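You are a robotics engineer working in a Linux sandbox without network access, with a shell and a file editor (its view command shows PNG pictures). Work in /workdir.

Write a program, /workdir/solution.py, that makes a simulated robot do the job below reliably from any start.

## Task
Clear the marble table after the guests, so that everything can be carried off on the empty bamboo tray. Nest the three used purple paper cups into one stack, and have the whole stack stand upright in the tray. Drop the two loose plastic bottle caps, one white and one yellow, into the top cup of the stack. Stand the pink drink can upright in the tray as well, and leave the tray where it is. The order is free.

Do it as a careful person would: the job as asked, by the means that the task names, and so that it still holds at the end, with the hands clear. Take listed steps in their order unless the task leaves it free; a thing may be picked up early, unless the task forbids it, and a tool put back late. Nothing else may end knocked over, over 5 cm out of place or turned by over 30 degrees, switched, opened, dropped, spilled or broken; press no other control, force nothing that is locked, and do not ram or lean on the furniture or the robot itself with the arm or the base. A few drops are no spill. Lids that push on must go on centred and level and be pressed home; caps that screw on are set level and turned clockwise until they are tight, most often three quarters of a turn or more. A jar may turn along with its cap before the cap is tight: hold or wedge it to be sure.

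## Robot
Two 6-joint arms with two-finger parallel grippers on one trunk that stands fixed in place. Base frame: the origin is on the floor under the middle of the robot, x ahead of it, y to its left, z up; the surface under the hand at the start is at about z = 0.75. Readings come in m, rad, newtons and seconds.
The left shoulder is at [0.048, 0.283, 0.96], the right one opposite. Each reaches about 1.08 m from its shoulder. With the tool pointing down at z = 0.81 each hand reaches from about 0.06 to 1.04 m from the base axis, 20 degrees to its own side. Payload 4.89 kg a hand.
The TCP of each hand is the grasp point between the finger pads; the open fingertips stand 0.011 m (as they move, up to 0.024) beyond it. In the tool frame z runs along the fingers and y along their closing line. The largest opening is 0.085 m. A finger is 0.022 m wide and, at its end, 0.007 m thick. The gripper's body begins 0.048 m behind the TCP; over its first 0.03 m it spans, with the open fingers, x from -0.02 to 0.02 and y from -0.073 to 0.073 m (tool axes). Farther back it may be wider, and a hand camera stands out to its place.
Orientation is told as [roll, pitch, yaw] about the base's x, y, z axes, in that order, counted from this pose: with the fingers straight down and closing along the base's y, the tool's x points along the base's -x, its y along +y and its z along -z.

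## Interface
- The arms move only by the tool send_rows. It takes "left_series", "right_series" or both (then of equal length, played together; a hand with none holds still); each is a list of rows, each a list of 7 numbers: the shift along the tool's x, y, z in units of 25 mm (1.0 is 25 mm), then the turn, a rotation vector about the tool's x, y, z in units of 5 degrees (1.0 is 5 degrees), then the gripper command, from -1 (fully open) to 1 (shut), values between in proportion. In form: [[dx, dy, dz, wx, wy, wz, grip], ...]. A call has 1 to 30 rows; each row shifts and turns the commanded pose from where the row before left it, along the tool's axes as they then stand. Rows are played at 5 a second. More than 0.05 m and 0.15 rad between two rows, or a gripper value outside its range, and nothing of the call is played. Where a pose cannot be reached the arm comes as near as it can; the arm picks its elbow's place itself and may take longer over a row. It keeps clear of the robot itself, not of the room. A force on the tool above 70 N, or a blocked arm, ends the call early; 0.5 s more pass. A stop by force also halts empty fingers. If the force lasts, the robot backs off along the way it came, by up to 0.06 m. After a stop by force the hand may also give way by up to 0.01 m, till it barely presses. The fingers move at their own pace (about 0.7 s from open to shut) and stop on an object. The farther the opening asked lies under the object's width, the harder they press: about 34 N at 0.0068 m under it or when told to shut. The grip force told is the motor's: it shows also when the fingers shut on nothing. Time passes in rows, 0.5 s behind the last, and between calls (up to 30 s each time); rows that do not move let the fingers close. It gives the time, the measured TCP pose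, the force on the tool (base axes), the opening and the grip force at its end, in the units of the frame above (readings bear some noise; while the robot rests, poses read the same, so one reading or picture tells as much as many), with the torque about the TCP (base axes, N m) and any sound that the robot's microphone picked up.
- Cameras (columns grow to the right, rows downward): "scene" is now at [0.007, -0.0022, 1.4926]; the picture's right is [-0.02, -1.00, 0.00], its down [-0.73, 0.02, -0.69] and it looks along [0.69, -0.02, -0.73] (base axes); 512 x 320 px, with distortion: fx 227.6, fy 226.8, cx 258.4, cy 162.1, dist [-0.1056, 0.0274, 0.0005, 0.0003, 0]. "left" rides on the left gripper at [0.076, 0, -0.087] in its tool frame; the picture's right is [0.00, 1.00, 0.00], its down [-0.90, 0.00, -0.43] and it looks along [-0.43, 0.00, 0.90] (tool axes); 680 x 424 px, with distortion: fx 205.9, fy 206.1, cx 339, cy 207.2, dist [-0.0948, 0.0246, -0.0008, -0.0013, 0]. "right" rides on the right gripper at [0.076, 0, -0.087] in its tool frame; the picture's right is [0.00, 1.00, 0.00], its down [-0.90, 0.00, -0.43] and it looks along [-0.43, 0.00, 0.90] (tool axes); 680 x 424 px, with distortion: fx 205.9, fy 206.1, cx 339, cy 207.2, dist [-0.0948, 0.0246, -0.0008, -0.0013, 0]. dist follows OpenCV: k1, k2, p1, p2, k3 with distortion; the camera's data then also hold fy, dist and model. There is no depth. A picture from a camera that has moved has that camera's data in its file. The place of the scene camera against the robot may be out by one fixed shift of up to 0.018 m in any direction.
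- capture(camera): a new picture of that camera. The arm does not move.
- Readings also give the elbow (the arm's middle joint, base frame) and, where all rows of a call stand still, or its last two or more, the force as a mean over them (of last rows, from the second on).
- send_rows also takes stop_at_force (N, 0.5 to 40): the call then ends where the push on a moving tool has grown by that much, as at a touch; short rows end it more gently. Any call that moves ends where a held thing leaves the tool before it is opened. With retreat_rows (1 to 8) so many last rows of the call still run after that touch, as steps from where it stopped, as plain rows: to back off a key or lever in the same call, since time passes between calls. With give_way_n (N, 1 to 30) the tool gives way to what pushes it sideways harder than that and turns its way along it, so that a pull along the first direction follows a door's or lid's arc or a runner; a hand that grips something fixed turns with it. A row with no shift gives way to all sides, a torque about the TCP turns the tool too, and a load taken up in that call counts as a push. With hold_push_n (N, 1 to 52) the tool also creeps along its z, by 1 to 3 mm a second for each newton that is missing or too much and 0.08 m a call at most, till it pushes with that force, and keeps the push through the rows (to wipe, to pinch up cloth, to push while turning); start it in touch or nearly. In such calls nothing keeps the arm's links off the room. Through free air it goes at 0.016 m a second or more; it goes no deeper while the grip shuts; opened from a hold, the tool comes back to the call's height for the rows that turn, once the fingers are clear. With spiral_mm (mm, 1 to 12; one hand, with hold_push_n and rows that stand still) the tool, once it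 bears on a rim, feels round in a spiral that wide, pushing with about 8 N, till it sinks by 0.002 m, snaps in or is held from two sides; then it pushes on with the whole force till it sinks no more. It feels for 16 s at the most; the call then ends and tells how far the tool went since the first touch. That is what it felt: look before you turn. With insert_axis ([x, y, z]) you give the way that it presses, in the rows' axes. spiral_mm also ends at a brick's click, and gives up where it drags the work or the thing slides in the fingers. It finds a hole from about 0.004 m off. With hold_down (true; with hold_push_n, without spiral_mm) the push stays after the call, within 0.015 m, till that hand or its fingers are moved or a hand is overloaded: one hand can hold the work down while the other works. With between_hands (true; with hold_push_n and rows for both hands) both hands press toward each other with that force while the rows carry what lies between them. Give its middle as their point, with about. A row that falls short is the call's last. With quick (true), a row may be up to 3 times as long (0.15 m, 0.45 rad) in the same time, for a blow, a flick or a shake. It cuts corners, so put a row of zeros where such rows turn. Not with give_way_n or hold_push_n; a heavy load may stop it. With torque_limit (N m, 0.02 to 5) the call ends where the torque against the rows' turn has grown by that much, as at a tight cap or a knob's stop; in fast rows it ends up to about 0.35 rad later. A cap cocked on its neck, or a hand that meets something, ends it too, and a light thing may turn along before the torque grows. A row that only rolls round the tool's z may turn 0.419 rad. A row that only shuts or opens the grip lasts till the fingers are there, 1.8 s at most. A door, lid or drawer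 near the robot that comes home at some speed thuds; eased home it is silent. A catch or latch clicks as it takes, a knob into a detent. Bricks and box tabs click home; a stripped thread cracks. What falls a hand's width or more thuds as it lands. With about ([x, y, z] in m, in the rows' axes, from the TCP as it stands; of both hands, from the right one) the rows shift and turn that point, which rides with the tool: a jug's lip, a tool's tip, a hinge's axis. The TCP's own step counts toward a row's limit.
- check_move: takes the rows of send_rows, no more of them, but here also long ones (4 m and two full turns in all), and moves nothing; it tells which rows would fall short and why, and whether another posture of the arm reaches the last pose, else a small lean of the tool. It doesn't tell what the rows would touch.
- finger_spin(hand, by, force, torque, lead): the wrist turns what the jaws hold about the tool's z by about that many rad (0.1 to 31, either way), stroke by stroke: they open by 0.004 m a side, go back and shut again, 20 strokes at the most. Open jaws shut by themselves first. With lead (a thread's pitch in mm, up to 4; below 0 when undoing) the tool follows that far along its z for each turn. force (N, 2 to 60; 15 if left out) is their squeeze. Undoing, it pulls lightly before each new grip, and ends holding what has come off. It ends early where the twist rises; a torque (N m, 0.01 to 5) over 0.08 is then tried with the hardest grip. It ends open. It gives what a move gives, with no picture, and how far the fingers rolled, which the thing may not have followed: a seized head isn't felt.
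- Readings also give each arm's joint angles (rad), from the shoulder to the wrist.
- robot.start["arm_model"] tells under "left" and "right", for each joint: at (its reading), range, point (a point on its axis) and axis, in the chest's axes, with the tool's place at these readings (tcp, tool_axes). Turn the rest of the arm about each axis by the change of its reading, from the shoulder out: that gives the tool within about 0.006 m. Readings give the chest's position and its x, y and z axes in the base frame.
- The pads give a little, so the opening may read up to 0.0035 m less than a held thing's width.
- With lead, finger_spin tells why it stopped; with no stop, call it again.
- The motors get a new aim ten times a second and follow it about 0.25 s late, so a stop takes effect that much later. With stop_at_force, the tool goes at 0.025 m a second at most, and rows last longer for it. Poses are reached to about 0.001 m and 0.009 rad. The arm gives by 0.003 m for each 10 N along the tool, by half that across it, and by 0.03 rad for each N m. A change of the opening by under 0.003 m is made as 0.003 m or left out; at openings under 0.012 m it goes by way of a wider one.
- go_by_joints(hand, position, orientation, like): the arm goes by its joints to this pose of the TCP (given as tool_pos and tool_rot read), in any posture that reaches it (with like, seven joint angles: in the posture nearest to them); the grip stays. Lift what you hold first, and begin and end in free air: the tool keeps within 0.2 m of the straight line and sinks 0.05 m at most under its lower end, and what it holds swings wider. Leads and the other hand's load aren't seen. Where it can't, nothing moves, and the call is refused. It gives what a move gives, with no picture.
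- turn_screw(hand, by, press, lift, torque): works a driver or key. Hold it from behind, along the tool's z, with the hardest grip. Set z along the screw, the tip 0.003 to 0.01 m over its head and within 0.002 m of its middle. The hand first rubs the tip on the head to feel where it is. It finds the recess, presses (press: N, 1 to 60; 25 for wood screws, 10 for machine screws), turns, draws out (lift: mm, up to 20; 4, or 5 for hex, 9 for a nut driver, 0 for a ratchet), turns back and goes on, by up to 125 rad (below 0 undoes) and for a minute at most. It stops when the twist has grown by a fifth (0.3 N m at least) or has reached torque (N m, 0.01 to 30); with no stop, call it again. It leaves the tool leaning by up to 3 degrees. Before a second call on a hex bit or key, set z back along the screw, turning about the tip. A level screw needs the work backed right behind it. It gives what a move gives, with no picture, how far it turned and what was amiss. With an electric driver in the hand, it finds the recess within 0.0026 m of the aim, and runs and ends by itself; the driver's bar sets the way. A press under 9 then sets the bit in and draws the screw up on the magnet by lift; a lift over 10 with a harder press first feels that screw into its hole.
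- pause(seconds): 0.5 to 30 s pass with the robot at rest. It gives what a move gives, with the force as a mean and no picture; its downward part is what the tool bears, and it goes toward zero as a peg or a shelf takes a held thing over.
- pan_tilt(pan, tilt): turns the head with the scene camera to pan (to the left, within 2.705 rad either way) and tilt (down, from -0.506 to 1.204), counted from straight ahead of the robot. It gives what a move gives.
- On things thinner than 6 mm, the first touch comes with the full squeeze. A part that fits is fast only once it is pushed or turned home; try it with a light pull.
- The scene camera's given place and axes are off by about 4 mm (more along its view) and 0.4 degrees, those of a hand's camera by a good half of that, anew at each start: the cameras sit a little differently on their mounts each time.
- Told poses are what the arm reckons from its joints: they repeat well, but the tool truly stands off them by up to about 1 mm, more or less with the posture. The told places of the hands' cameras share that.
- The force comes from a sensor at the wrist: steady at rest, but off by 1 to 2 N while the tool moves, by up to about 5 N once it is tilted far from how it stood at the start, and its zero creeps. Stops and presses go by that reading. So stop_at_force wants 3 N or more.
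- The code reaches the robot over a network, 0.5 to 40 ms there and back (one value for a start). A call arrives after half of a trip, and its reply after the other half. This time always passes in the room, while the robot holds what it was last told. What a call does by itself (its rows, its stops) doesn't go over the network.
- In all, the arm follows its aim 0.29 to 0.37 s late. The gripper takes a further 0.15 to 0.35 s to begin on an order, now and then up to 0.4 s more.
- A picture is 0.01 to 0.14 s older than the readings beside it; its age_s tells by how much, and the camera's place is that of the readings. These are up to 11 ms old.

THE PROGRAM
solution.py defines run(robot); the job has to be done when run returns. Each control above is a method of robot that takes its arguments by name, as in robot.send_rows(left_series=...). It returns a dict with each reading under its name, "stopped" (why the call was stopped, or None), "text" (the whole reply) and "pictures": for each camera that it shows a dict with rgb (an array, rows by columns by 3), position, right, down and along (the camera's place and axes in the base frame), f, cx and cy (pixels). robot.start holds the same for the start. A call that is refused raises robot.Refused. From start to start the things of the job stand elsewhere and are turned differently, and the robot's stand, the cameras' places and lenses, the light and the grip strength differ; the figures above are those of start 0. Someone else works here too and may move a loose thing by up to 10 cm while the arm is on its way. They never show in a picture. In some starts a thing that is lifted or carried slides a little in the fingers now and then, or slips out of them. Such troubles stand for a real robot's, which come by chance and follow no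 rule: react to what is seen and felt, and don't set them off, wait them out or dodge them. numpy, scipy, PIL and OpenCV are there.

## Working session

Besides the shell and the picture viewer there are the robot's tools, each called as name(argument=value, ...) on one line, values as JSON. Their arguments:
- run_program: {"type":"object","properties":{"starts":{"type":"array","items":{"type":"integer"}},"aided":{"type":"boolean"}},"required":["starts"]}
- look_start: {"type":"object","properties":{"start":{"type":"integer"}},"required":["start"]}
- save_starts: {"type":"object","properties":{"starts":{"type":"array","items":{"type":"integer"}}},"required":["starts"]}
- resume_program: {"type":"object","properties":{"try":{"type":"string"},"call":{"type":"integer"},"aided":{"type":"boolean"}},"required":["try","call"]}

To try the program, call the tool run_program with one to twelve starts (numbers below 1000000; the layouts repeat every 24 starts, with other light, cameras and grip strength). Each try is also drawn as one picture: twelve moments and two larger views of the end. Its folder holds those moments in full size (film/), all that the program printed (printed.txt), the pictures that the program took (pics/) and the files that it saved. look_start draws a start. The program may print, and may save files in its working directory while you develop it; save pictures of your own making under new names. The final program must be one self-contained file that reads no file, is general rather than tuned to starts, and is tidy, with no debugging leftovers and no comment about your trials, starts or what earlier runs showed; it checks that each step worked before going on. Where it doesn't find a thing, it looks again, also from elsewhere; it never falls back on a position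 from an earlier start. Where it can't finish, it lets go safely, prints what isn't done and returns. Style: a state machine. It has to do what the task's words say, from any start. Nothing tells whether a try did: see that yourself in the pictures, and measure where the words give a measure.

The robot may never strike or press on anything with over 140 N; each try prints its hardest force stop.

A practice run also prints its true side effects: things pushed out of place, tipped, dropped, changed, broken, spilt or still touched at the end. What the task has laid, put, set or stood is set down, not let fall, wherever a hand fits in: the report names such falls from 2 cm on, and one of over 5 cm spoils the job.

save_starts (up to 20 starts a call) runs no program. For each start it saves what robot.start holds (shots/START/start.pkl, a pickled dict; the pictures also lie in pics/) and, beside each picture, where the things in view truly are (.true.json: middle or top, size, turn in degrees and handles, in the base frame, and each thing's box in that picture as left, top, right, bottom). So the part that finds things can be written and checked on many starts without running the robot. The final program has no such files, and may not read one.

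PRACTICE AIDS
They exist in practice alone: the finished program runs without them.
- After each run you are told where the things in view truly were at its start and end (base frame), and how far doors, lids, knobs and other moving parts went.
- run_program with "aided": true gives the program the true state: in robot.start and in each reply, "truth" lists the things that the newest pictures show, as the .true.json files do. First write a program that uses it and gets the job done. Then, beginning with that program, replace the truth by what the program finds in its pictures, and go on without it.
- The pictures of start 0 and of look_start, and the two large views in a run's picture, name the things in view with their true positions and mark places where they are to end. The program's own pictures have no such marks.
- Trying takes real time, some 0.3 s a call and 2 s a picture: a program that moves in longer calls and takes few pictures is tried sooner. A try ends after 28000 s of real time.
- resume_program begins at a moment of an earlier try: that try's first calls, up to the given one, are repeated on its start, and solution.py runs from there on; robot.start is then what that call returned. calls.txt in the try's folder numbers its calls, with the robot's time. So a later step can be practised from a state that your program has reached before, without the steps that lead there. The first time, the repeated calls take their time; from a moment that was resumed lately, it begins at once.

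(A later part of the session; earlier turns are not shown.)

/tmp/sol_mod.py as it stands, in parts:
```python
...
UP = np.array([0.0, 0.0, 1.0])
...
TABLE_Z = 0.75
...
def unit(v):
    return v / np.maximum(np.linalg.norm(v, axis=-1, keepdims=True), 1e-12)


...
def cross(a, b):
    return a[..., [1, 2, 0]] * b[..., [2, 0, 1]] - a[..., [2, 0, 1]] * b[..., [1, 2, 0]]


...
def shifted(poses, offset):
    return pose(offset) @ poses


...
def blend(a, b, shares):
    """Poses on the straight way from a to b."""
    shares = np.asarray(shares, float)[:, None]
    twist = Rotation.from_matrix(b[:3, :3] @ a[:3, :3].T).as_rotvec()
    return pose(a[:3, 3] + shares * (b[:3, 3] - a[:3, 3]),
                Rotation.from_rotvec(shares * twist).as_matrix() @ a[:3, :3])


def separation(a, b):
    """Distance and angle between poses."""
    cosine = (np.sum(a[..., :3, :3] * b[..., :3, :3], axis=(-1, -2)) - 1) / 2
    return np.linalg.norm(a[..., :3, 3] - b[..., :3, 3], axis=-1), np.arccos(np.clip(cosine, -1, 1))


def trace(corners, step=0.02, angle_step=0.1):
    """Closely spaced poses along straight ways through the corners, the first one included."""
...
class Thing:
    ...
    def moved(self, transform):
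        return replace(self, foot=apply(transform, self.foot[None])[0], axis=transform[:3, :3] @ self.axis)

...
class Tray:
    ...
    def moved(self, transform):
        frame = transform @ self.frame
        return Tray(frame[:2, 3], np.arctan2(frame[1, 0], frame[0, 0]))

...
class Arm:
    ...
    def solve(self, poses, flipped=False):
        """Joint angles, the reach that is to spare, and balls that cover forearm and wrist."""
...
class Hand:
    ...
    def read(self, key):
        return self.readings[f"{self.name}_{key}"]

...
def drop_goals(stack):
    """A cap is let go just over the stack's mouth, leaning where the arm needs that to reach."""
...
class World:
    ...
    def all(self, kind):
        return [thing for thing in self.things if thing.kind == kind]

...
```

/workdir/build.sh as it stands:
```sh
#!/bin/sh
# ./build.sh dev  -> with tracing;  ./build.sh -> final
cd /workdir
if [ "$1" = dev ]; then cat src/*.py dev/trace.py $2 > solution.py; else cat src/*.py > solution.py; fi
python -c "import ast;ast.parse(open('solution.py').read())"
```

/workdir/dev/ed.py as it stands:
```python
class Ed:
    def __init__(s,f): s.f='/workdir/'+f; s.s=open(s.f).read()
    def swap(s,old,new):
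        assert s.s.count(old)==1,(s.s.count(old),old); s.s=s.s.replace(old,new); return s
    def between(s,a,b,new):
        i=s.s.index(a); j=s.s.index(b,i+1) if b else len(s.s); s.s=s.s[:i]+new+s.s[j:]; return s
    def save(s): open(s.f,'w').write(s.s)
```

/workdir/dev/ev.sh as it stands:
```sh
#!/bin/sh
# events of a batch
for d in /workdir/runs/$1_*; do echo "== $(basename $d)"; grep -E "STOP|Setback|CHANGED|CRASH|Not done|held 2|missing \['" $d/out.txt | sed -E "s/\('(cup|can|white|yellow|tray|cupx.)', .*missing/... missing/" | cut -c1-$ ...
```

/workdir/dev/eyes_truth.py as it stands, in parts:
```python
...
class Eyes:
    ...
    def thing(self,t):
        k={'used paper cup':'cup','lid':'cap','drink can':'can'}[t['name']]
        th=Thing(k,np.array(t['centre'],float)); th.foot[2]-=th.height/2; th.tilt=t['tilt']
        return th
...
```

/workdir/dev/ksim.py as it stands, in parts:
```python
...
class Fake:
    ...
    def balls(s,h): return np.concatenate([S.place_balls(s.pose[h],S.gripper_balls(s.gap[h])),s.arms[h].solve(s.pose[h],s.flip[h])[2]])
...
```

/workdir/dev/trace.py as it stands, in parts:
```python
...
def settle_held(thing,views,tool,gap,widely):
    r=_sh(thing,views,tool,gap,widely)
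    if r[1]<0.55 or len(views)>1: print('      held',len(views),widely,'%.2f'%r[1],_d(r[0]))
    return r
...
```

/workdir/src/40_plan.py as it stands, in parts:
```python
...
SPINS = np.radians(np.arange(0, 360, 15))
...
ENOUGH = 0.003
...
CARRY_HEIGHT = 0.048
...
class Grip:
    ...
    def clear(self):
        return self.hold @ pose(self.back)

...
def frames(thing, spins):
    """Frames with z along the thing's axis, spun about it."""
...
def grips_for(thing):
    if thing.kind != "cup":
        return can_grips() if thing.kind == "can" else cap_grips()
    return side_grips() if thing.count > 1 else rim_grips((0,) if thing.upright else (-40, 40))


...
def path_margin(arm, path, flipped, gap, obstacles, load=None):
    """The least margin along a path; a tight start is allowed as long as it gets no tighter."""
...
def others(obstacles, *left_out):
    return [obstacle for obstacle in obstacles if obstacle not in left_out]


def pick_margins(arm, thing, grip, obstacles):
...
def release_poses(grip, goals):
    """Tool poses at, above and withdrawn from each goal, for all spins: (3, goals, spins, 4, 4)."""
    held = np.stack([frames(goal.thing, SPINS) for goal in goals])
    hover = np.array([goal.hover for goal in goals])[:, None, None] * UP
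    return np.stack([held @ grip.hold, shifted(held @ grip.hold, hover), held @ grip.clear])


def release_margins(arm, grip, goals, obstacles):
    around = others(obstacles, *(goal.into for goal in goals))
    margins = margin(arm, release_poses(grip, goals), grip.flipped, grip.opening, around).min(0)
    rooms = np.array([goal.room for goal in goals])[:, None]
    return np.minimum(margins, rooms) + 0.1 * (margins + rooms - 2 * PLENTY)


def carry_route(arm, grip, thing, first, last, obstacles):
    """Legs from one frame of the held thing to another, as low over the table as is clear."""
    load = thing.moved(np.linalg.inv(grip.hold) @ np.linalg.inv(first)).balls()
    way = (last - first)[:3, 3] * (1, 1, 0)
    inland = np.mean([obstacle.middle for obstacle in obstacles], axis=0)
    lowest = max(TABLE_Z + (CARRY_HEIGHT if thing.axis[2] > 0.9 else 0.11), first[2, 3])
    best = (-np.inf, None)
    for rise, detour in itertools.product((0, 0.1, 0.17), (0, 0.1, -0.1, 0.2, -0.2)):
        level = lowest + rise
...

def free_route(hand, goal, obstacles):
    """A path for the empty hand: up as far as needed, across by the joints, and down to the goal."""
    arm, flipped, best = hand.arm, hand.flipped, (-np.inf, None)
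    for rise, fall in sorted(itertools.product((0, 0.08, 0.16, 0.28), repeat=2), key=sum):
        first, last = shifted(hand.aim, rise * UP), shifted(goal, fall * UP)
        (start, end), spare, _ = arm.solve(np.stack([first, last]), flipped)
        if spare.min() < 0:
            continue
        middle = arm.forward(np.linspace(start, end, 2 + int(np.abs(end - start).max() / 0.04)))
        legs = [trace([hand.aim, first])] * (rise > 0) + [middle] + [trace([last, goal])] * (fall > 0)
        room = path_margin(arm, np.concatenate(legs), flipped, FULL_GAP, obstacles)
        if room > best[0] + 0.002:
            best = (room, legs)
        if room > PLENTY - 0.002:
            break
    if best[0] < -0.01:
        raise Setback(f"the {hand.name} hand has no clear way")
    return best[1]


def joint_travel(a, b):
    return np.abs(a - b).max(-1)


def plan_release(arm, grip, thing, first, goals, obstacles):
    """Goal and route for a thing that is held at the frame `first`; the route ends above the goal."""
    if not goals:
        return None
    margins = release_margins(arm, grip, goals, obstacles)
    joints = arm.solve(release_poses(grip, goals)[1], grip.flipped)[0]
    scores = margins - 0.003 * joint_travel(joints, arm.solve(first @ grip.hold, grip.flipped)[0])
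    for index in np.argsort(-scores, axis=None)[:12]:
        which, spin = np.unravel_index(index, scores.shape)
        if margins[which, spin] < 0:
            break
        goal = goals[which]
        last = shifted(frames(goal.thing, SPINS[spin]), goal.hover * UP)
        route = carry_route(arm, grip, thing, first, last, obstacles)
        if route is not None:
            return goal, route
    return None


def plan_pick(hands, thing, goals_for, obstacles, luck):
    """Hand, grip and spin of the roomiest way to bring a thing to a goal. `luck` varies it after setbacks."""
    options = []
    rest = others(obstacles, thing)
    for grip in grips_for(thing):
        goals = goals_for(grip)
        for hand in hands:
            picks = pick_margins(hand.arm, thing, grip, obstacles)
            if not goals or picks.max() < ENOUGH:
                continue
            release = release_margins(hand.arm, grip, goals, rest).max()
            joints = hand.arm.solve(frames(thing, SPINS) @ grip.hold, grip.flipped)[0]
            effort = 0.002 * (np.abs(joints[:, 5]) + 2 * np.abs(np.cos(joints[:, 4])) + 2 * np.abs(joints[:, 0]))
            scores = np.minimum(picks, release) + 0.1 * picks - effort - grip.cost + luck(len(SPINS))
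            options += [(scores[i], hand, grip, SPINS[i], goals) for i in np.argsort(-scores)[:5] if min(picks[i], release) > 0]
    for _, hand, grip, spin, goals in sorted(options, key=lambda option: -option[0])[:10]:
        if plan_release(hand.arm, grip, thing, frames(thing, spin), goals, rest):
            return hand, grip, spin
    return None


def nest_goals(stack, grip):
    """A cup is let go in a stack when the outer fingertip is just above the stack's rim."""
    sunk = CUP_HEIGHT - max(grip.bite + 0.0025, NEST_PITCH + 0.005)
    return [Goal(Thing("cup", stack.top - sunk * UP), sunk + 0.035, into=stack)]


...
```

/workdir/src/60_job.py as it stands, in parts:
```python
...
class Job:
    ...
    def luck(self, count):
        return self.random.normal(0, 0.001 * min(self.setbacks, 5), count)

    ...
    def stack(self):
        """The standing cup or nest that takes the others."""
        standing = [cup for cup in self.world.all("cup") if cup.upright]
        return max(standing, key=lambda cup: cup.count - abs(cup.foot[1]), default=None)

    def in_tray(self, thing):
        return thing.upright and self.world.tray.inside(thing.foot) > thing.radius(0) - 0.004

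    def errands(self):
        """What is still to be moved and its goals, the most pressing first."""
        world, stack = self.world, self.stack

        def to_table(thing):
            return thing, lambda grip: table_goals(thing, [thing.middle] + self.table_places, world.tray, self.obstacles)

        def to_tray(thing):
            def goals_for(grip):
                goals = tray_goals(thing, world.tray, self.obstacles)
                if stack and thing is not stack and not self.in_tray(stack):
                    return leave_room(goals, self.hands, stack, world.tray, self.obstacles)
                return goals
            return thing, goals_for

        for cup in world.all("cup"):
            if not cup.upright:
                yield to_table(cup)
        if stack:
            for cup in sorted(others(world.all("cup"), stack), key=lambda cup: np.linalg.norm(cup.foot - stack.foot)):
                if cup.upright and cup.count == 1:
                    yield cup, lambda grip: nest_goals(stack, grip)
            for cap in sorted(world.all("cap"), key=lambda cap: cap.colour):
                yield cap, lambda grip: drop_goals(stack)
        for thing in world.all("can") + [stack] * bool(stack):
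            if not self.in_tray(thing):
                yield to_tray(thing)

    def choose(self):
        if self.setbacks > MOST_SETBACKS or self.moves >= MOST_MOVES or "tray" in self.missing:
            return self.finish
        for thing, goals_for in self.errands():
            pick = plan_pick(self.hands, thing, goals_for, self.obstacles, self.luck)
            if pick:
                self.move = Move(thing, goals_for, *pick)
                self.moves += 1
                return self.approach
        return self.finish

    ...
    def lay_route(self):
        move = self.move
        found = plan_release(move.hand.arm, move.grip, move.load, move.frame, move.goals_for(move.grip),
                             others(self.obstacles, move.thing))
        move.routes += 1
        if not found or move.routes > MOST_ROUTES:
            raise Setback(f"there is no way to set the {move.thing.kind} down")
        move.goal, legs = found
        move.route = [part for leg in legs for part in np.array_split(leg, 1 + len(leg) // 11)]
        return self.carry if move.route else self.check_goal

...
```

View /workdir/v/a.png

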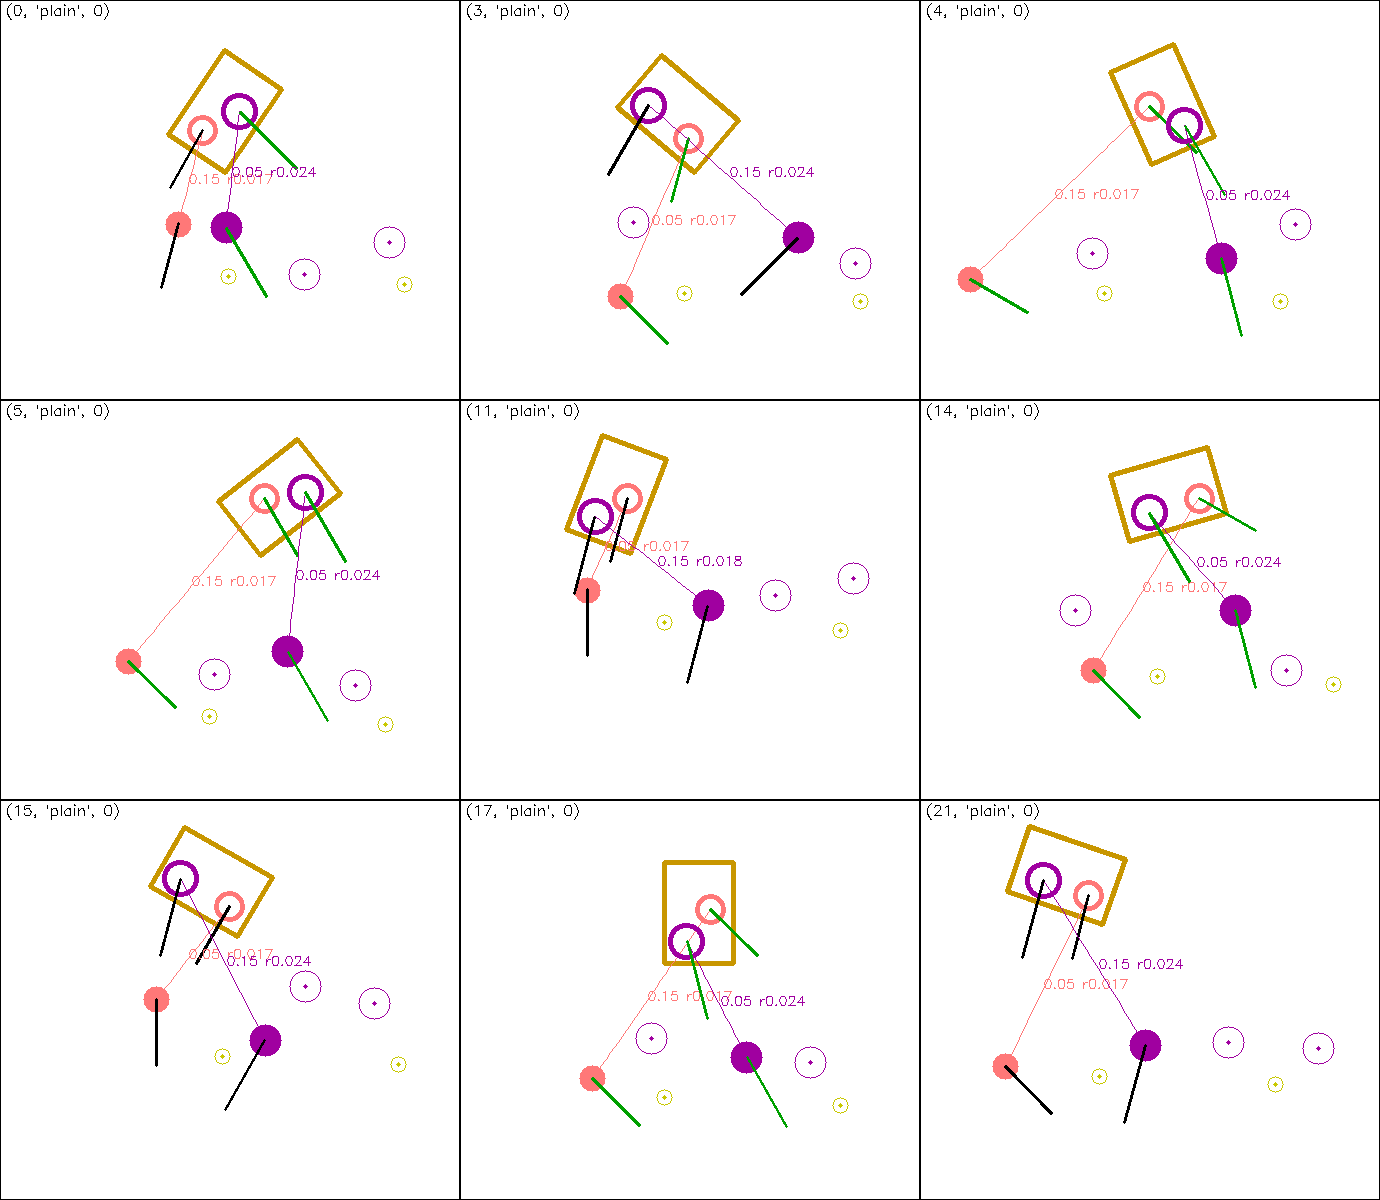

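```bash
cd /workdir && python - <<'E'
import sys; sys.path.insert(0,'dev')
from ed import Ed
e=Ed('src/40_plan.py')
e.between("def carry_route(","def free_route(",'''def best_first(options, work_out, most):
    """The best (score, plan) among options (promise, ...), or None.

    `work_out` turns an option into (loss, plan) or None. It is called only while an option can still win.
    """
    best = None
    for promise, *option in sorted(options, key=lambda option: -option[0])[:most]:
        if best and promise < best[0] + 0.001:
            break
        found = work_out(*option)
        if found and (not best or promise + found[0] > best[0]):
            best = (promise + found[0], found[1])
    return best


def carry_route(arm, grip, thing, first, last, obstacles):
    """Score and legs of a way from one frame of the held thing to another, as low over the table as is clear."""
    load = thing.moved(np.linalg.inv(grip.hold) @ np.linalg.inv(first)).balls()
    way = (last - first)[:3, 3] * (1, 1, 0)
    aside = np.cross(UP, unit(way))
    inland = aside @ (np.mean([obstacle.middle for obstacle in obstacles], axis=0) - first[:3, 3])
    lowest = max(TABLE_Z + (CARRY_HEIGHT if thing.axis[2] > 0.9 else 0.11), first[2, 3])

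    def work_out(level, detour):
        corners = list(blend(first, last, (0, 0.5, 1, 1)))
        corners[1][:3, 3] += detour * aside
        if last[2, 3] > level + 0.02 and np.linalg.norm(way) > 0.1:
            corners[2][:2, 3] += (0.125 * unit((corners[1 if detour else 0] - last)[:3, 3] * (1, 1, 0)))[:2]
        if not detour:
            corners[1] = blend(corners[0], corners[2], [0.5])[0]
        for corner in corners[:3]:
            corner[2, 3] = level
        corners[3] = corners[2].copy()
        corners[3][2, 3] = max(level, last[2, 3])
        legs = [[first, corners[0]], corners[:3], corners[2:], [corners[3], last]]
        legs = [trace(leg) for leg in legs if max(separation(leg[0], leg[-1])) > 0.001]
        path = np.concatenate([[first], *legs, [last]]) @ grip.hold
        room = path_margin(arm, path, grip.flipped, grip.width, obstacles, load)
        return (min(room - 0.016, 0), legs) if room > ENOUGH else None

    options = [(-0.12 * rise - 0.02 * abs(detour) - 0.003 * (detour * inland < 0), lowest + rise, detour)
               for rise, detour in itertools.product((0, 0.1, 0.17), (0, 0.1, -0.1, 0.2, -0.2))]
    return best_first(options, work_out, len(options))


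''')
e.between("def joint_travel(","def nest_goals(",'''def plan_release(arm, grip, thing, first, goals, obstacles):
    """Score, goal and route for a thing that is held at the frame `first`; the route ends above the goal."""
    if not goals:
        return None
    margins = release_margins(arm, grip, goals, obstacles)
    joints = arm.solve(release_poses(grip, goals)[1], grip.flipped)[0]
    scores = margins - 0.003 * np.abs(joints - arm.solve(first @ grip.hold, grip.flipped)[0]).max(-1)

    def work_out(goal, spin):
        last = shifted(frames(goal.thing, spin), goal.hover * UP)
        route = carry_route(arm, grip, thing, first, last, obstacles)
        return route and (route[0], (goal, route[1]))

    options = [(scores[i, j] - scores.max(), goals[i], SPINS[j]) for i, j in np.argwhere(margins > 0)]
    return best_first(options, work_out, 10)


def plan_pick(hands, thing, goals_for, obstacles, luck):
    """Hand, grip and spin of the roomiest way to bring a thing to a goal. `luck` varies it after setbacks."""
    options = []
    rest = others(obstacles, thing)
    for grip in grips_for(thing):
        goals = goals_for(grip)
        for hand in hands:
            picks = pick_margins(hand.arm, thing, grip, obstacles)
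            if not goals or picks.max() < ENOUGH:
                continue
            margins = np.minimum(picks, release_margins(hand.arm, grip, goals, rest).max())
            joints = hand.arm.solve(frames(thing, SPINS) @ grip.hold, grip.flipped)[0]
            effort = 0.002 * (np.abs(joints[:, 5]) + 2 * np.abs(np.cos(joints[:, 4])) + 2 * np.abs(joints[:, 0]))
            scores = margins + 0.1 * picks - effort - grip.cost + luck(len(SPINS))
            options += [(scores[i], hand, grip, SPINS[i], goals) for i in np.argsort(-scores)[:4] if margins[i] > 0]

    def work_out(hand, grip, spin, goals):
        release = plan_release(hand.arm, grip, thing, frames(thing, spin), goals, rest)
        return release and (release[0], (hand, grip, spin))

    best = best_first(options, work_out, 12)
    return best and best[1]


''')
e.save()
e=Ed('src/60_job.py')
e.swap("move.goal, legs = found\n","move.goal, legs = found[1]\n").save()
E
cd dev; time python ksim.py plain 1; cd ..; for r in 008 009 010; do dev/ev.sh $r 170; done | grep -v "held 2" | grep -v -A100 XXXX | awk '/start12/{s=1} /start13/{s=0} !s'
```

```text
24 done 24 cpu 3.8
== 008_start3
  59.1 #36 check_hold (0.2s) ('cup', [0.608, -0.31, 1.024], 1) gap 0.0051 bite 0.022 err[4.0, 1.0, -6.0]/1 CHANGED
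CRASH Traceback (most recent call last):
== 009_start3
Setback: the cup is not where it was
 115.5 #86 check_hold (0.3s) ('cup', [0.657, -0.194, 1.044], 1) gap 0.0048 bite 0.030 err[2.0, -0.0, 0.0]/0 CHANGED
    STOP 172 send_rows stopped in row 3 (right hand): the held thing left the tool; the commanded pose is now the measured one |  z of: [2.967, -2.967] chest position: [-
Setback: the right arm stopped: stopped in row 3 (right hand): the held thing left the tool; the commanded pose is now the measured one
    STOP 205 send_rows stopped in row 19 (right hand): the force on the tool changed by as much as was asked; the commanded pose now lies on the row's line, as far along 
 305.4 #236 check_hold (0.2s) ('cupx3', [0.981, 0.17, 0.881], 0) gap 0.0693 bite 0.116 err[0.0, -0.0, -1.0]/0 CHANGED
    STOP 247 send_rows stopped in row 19 (left hand): the force on the tool changed by as much as was asked; the commanded pose now lies on the row's line, as far along a
== 009_start7
    STOP 45 send_rows stopped in row 12 (right hand): the force on the tool passed its limit at 80 N (the readings are from after the stop); the commanded pose is now the
Setback: the right arm stopped: stopped in row 12 (right hand): the force on the tool passed its limit at 80 N (the readings are from after the stop); the commanded pose 
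  97.7 #65 check_hold (0.3s) ('cup', [0.633, -0.176, 0.918], 40) gap 0.0069 bite 0.026 err[-0.0, 1.0, -1.0]/40 CHANGED
 100.5 #67 check_hold (0.3s) ('cup', [0.629, -0.189, 0.939], 0) gap 0.0069 bite 0.027 err[1.0, 2.0, 0.0]/0 CHANGED
    STOP 78 send_rows stopped in row 12 (right hand): the force on the tool changed by as much as was asked; the commanded pose now lies on the row's line, as far along a
    STOP 109 send_rows stopped in row 12 (right hand): the force on the tool changed by as much as was asked; the commanded pose now lies on the row's line, as far along 
 216.1 #163 check_hold (0.2s) ('cup', [0.744, -0.188, 1.063], 23) gap 0.0053 bite 0.038 err[23.0, 10.0, 26.0]/1 CHANGED
 218.2 #165 check_hold (0.2s) ('cup', [0.726, -0.13, 1.044], 12) gap 0.0053 bite 0.020 err[3.0, 1.0, -3.0]/12 CHANGED
    STOP 265 send_rows stopped in row 19 (right hand): the force on the tool changed by as much as was asked; the commanded pose now lies on the row's line, as far along 
 371.4 #287 check_hold (0.4s) ('cupx3', [0.77, 0.089, 0.975], 0) gap 0.0709 bite 0.110 err[2.0, -0.0, -1.0]/0 CHANGED
== 010_start13
 257.9 #194 check_hold (1.0s) ('cupx3', [0.731, 0.068, 0.874], 1) gap 0.0712 bite 0.109 err[1.0, 0.0, -1.0]/0 CHANGED
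== 010_start14
Setback: the cup is not where it was
 239.2 #177 check_hold (0.6s) ('can', [0.856, 0.043, 0.954], 4) gap 0.0655 bite 0.088 err[1.0, 0.0, -2.0]/0 CHANGED
== 010_start15
 217.5 #162 check_hold (0.9s) ('can', [0.752, 0.262, 0.854], 4) gap 0.0656 bite 0.087 err[0.0, 1.0, -1.0]/0 CHANGED
== 010_start6
Setback: the cup is not where it was
== 010_start7
== 010_start8
    STOP 33 send_rows stopped in row 6 (right hand): the held thing left the tool; the commanded pose is now the measured one
Setback: the right arm stopped: stopped in row 6 (right hand): the held thing left the tool; the commanded pose is now the measured one
 139.0 #98 check_hold (1.5s) ('cup', [0.769, 0.057, 1.039], 1) gap 0.0049 bite 0.032 err[3.0, 0.0, -2.0]/1 CHANGED
    STOP 128 send_rows stopped in row 7 (left hand): the held thing left the tool; the commanded pose is now the measured one
Setback: the left arm stopped: stopped in row 7 (left hand): the held thing left the tool; the commanded pose is now the measured one
    STOP 207 send_rows stopped in row 10 (left hand): the held thing left the tool; the commanded pose is now the measured one
Setback: the left arm stopped: stopped in row 10 (left hand): the held thing left the tool; the commanded pose is now the measured one
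 363.4 #260 check_hold (1.0s) ('cupx3', [0.868, 0.081, 0.874], 0) gap 0.0713 bite 0.108 err[2.0, 0.0, -1.0]/0 CHANGED
== 010_start9
 118.9 #85 check_hold (0.3s) ('cup', [0.642, -0.075, 1.034], 1) gap 0.0048 bite 0.032 err[2.0, 0.0, -1.0]/1 CHANGED
 248.5 #173 survey (6.7s) ... missing ['yellow'] in {'white'}
 323.7 #219 survey (3.9s) ... missing ['yellow'] in {'white'}
 410.8 #268 survey (3.8s) ... missing ['yellow'] in {'white'}
Not done: not found: yellow
real	0m47.100s
user	1m28.329s
sys	0m3.870s
```

```bash
cd /workdir && grep -B4 -A3 "STOP.*left the tool" runs/010_start8/out.txt runs/009_start3/out.txt -h | cut -c1-330
```

```text
  57.0 #29 grasp (0.0s) ('cup', [0.644, -0.101, 0.852], 0) gap 0.0052 bite 0.027 err[1.0, 0.0, 25.0]/0
  57.0 #30 check_hold (0.3s) ('cup', [0.644, -0.101, 0.852], 0) gap 0.0052 bite 0.027 err[-0.0, -1.0, -1.0]/0
  57.0 #30 lay_route (0.0s) goal ('cup', [0.77, 0.055, 0.857], 0) room 0.030 legs 4
  58.6 #32 check_hold (0.3s) ('cup', [0.644, -0.101, 0.876], 0) gap 0.0052 bite 0.027 err[-0.0, -1.0, -0.0]/0
    STOP 33 send_rows stopped in row 6 (right hand): the held thing left the tool; the commanded pose is now the measured one
Setback: the right arm stopped: stopped in row 6 (right hand): the held thing left the tool; the commanded pose is now the measured one
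  63.8 #35 recover (0.0s) 
  69.2 #40 survey (1.4s) ('cup', [0.771, 0.3, 0.828], 0)err[1.0, -0.0, 1.0]/0 ('cup', [0.652, -0.088, 0.828], 0)err[0.0, 1.0, 1.0]/0 ('can', [0.565, 0.464, 0.808], 0)err[1.0, 0.0, 0.0]/0 ('cup', [0.77, 0.055, 0.828], 0)err[0.0, -0.0, 1.0]/0 ('white', [0.55, -0.248, 0.758], 0)err[-1.0, 2.0, 0.0]/0 ('yellow', [0.572, 0.19, 0.758],
--
 175.9 #126 grasp (0.0s) ('white', [0.552, -0.25, 0.782], 0) gap 0.0403 bite 0.153 err[1.0, 0.0, 25.0]/0
 175.9 #126 check_hold (0.0s) ('white', [0.552, -0.25, 0.782], 0) gap 0.0403 bite 0.153 err[1.0, 0.0, 25.0]/0
 175.9 #126 lay_route (0.0s) goal ('cap', [0.769, 0.058, 0.952], 0) room 0.030 legs 5
 178.2 #127 check_hold (0.0s) ('white', [0.552, -0.25, 0.906], 0) gap 0.0403 bite 0.153 err[1.0, 0.0, 148.0]/0
    STOP 128 send_rows stopped in row 7 (left hand): the held thing left the tool; the commanded pose is now the measured one
Setback: the left arm stopped: stopped in row 7 (left hand): the held thing left the tool; the commanded pose is now the measured one
 183.1 #130 recover (0.0s) 
 189.3 #135 survey (0.6s) ('can', [0.565, 0.464, 0.808], 0)err[1.0, -0.0, 0.0]/0 ('white', [0.593, -0.193, 0.758], 0)err[-1.0, 1.0, 0.0]/0 ('cupx3', [0.769, 0.058, 0.828], 0)err[0.0, 1.0, 1.0]/0 ('yellow', [0.572, 0.19, 0.758], 0)err[1.0, 0.0, 0.0]/0 ('tray', [1.049, 0.118], 31) missing [] in set()
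--
 284.5 #202 check_hold (0.1s) ('can', [0.565, 0.465, 0.832], 0) gap 0.0655 bite 0.088 err[2.0, -0.0, -1.0]/0
 284.5 #202 lay_route (0.5s) goal ('can', [1.051, 0.154, 0.814], 0) room 0.017 legs 4
 286.4 #204 check_hold (0.1s) ('can', [0.565, 0.465, 0.856], 0) gap 0.0655 bite 0.088 err[2.0, 1.0, -0.0]/0
 289.5 #206 check_hold (0.1s) ('can', [0.727, 0.361, 0.855], 0) gap 0.0655 bite 0.088 err[2.0, 1.0, -1.0]/0
    STOP 207 send_rows stopped in row 10 (left hand): the held thing left the tool; the commanded pose is now the measured one
Setback: the left arm stopped: stopped in row 10 (left hand): the held thing left the tool; the commanded pose is now the measured one
 295.7 #209 recover (0.0s) 
 301.6 #214 survey (0.5s) ('can', [0.817, 0.304, 0.808], 0)err[2.0, 0.0, 0.0]/0 ('cupx3', [0.769, 0.058, 0.828], 0)err[-0.0, 1.0, 1.0]/0 ('tray', [1.049, 0.118], 31) missing [] in {'yellow', 'white'}
--
 213.1 #168 approach (0.1s) ('can', [0.509, 0.249, 0.808], 0) err[1.0, 1.0, 0.0]/0
 216.2 #170 grasp (0.0s) ('can', [0.509, 0.249, 0.832], 0) gap 0.0651 bite 0.088 err[1.0, 1.0, 25.0]/0
 216.2 #171 check_hold (0.1s) ('can', [0.509, 0.248, 0.832], 5) gap 0.0651 bite 0.089 err[0.0, 0.0, 0.0]/0
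 216.2 #171 lay_route (0.9s) goal ('can', [0.897, 0.069, 0.814], 0) room 0.017 legs 5
    STOP 172 send_rows stopped in row 3 (right hand): the held thing left the tool; the commanded pose is now the measured one |  z of: [2.967, -2.967] chest position: [-0.0, 0.0001, 0.9601] chest axes: [[1.0, 0.0, 0.0], [0.0, 1.0, 0.0], [0.0, 0.0, 1.0]] head pan, tilt: [0.051, 0.798] stopped in row 3 (right hand): the held thin
Setback: the right arm stopped: stopped in row 3 (right hand): the held thing left the tool; the commanded pose is now the measured one
 221.9 #174 recover (0.0s) 
 228.4 #179 survey (0.6s) ('cupx3', [0.655, -0.194, 0.828], 0)err[0.0, 1.0, 1.0]/0 ('can', [0.515, 0.249, 0.808], 0)err[1.0, 1.0, 0.0]/0 ('tray', [0.964, 0.104], 51) missing [] in {'white', 'yellow'}
```

```bash
cd /workdir/dev && time V=1 python ksim.py move,cup,can 2
```

```text
(3, 'cup', 0) ['Not done: the cups are not in one stack; a cup does not stand in the tray'] {}  tight 0.016 arms 0.34 [('cup', 1, [0.69, 0.22], ''), ('cup', 1, [0.68, -0.35], [1.0, 0.0, 0.1]), ('cup', 1, [0.66, -0.2], ''), ('tray', [0.96, 0.1], 50), ('white', 1, [0.5, -0.35], ''), ('yellow', 1, [0.52, 0.09], ''), ('can', 1, [0.51, 0.25], '')]
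(10, 'cup', 0) ['Not done: the cups are not in one stack; a cup does not stand in the tray'] {}  tight 0.016 arms 0.32 [('cup', 1, [0.78, 0.53], [0.9, -0.5, 0.1]), ('cup', 1, [0.67, -0.18], ''), ('cup', 1, [0.64, 0.04], ''), ('tray', [0.89, 0.19], -20), ('white', 1, [0.54, -0.22], ''), ('yellow', 1, [0.56, 0.22], ''), ('can', 1, [0.6, 0.38], '')]
(11, 'cup', 0) ['Not done: the cups are not in one stack; a cup does not stand in the tray'] {'cup': np.float64(0.148)}  tight 0.016 arms 0.33 [('cup', 1, [0.8, 0.04], [0.9, -0.5, 0.1]), ('cup', 1, [0.8, -0.33], ''), ('cup', 1, [0.76, -0.14], ''), ('tray', [1.01, 0.26], 159), ('white', 1, [0.68, -0.3], ''), ('yellow', 1, [0.7, 0.14], ''), ('can', 1, [0.78, 0.33], '')]
(22, 'cup', 0) ['Not done: the cups are not in one stack; a cup does not stand in the tray'] {}  tight 0.016 arms 0.14 [('cup', 1, [0.65, 0.09], ''), ('cup', 1, [0.66, -0.25], [-0.5, 0.9, 0.1]), ('cup', 1, [0.56, -0.06], ''), ('tray', [0.98, 0.03], -109), ('white', 1, [0.5, -0.3], ''), ('yellow', 1, [0.52, 0.14], ''), ('can', 1, [0.71, 0.4], '')]
(1, 'cup', 1) ['Not done: the cups are not in one stack; a cup does not stand in the tray'] {}  tight 0.016 arms 0.25 [('cup', 1, [0.6, 0.08], ''), ('cup', 1, [0.75, -0.27], ''), ('cup', 1, [0.72, -0.06], [1.0, 0.0, 0.1]), ('tray', [0.87, 0.21], 83), ('white', 1, [0.55, -0.25], ''), ('yellow', 1, [0.57, 0.19], ''), ('can', 1, [0.6, 0.38], '')]
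(2, 'cup', 1) ['Not done: the cups are not in one stack; a cup does not stand in the tray; a cup does not stand in the tray'] {}  tight 0.012 arms 0.10 [('cup', 1, [0.45, -0.1], [0.7, -0.7, 0.1]), ('cup', 1, [0.55, -0.35], ''), ('cup', 1, [0.52, -0.2], ''), ('tray', [0.96, 0.04], -22), ('white', 1, [0.39, -0.35], ''), ('yellow', 1, [0.41, 0.09], ''), ('can', 1, [0.36, 0.33], '')]
(10, 'cup', 1) ['Not done: the cups are not in one stack; a cup does not stand in the tray'] {}  tight 0.016 arms 0.32 [('cup', 1, [0.78, 0.48], [0.9, -0.5, 0.1]), ('cup', 1, [0.67, -0.18], ''), ('cup', 1, [0.64, 0.04], ''), ('tray', [0.89, 0.19], -20), ('white', 1, [0.54, -0.22], ''), ('yellow', 1, [0.56, 0.22], ''), ('can', 1, [0.6, 0.38], '')]
(11, 'cup', 1) ['Not done: the cups are not in one stack; a cup does not stand in the tray'] {}  tight 0.016 arms 0.33 [('cup', 1, [0.87, -0.02], [0.5, 0.9, 0.1]), ('cup', 1, [0.8, -0.33], ''), ('cup', 1, [0.76, -0.14], ''), ('tray', [1.01, 0.26], 159), ('white', 1, [0.68, -0.3], ''), ('yellow', 1, [0.7, 0.14], ''), ('can', 1, [0.78, 0.33], '')]
(18, 'cup', 1) ['Not done: the cups are not in one stack; a cup does not stand in the tray'] {}  tight 0.016 arms 0.17 [('cup', 1, [0.61, 0.24], ''), ('cup', 1, [0.64, -0.2], [-0.3, 1.0, 0.1]), ('cup', 1, [0.6, -0.02], ''), ('tray', [1.01, 0.22], 36), ('white', 1, [0.59, -0.32], ''), ('yellow', 1, [0.61, 0.12], ''), ('can', 1, [0.56, 0.47], '')]
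(19, 'can', 1) ['Not done: a can does not stand in the tray'] {}  tight 0.016 arms 0.21 [('cup', 1, [0.77, 0.26], ''), ('cup', 1, [0.7, -0.3], ''), ('cup', 1, [0.72, -0.1], ''), ('tray', [1.06, -0.01], 38), ('white', 1, [0.59, -0.36], ''), ('yellow', 1, [0.61, 0.08], ''), ('can', 1, [0.78, 0.04], [0.9, -0.5, 0.0])]
144 done 134 cpu 3.8
real	4m37.834s
user	8m50.704s
sys	0m20.910s
```

```bash
cd /workdir && python - <<'E'
import sys; sys.path.insert(0,'dev')
from ed import Ed
e=Ed('src/60_job.py')
e.between('''        for cup in world.all("cup"):
            if not cup.upright:''',"    def choose(self):",'''        yield from (to_table(cup) for cup in world.all("cup") if not cup.upright)
        if stack and not self.caps_inside:
            singles = [cup for cup in others(world.all("cup"), stack) if cup.upright and cup.count == 1]
            for cup in sorted(singles, key=lambda cup: np.linalg.norm(cup.foot - stack.foot)):
                yield cup, lambda grip: nest_goals(stack, grip)
        yield from (to_tray(can) for can in world.all("can") if not self.in_tray(can))
        if stack:
            for cap in sorted(world.all("cap"), key=lambda cap: cap.colour):
                yield cap, lambda grip: drop_goals(stack)
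            if not self.in_tray(stack):
                yield to_tray(stack)

''')
e.save()
s=open('dev/trace.py').read()
s=s.replace("if r[1]<0.55 or len(views)>1","if r[1]<0.62 or len(views)>1")
open('dev/trace.py','w').write(s)
E
cd dev && python ksim.py plain 1 && cd .. && ./build.sh dev
```

```text
24 done 24 cpu 4.5
```

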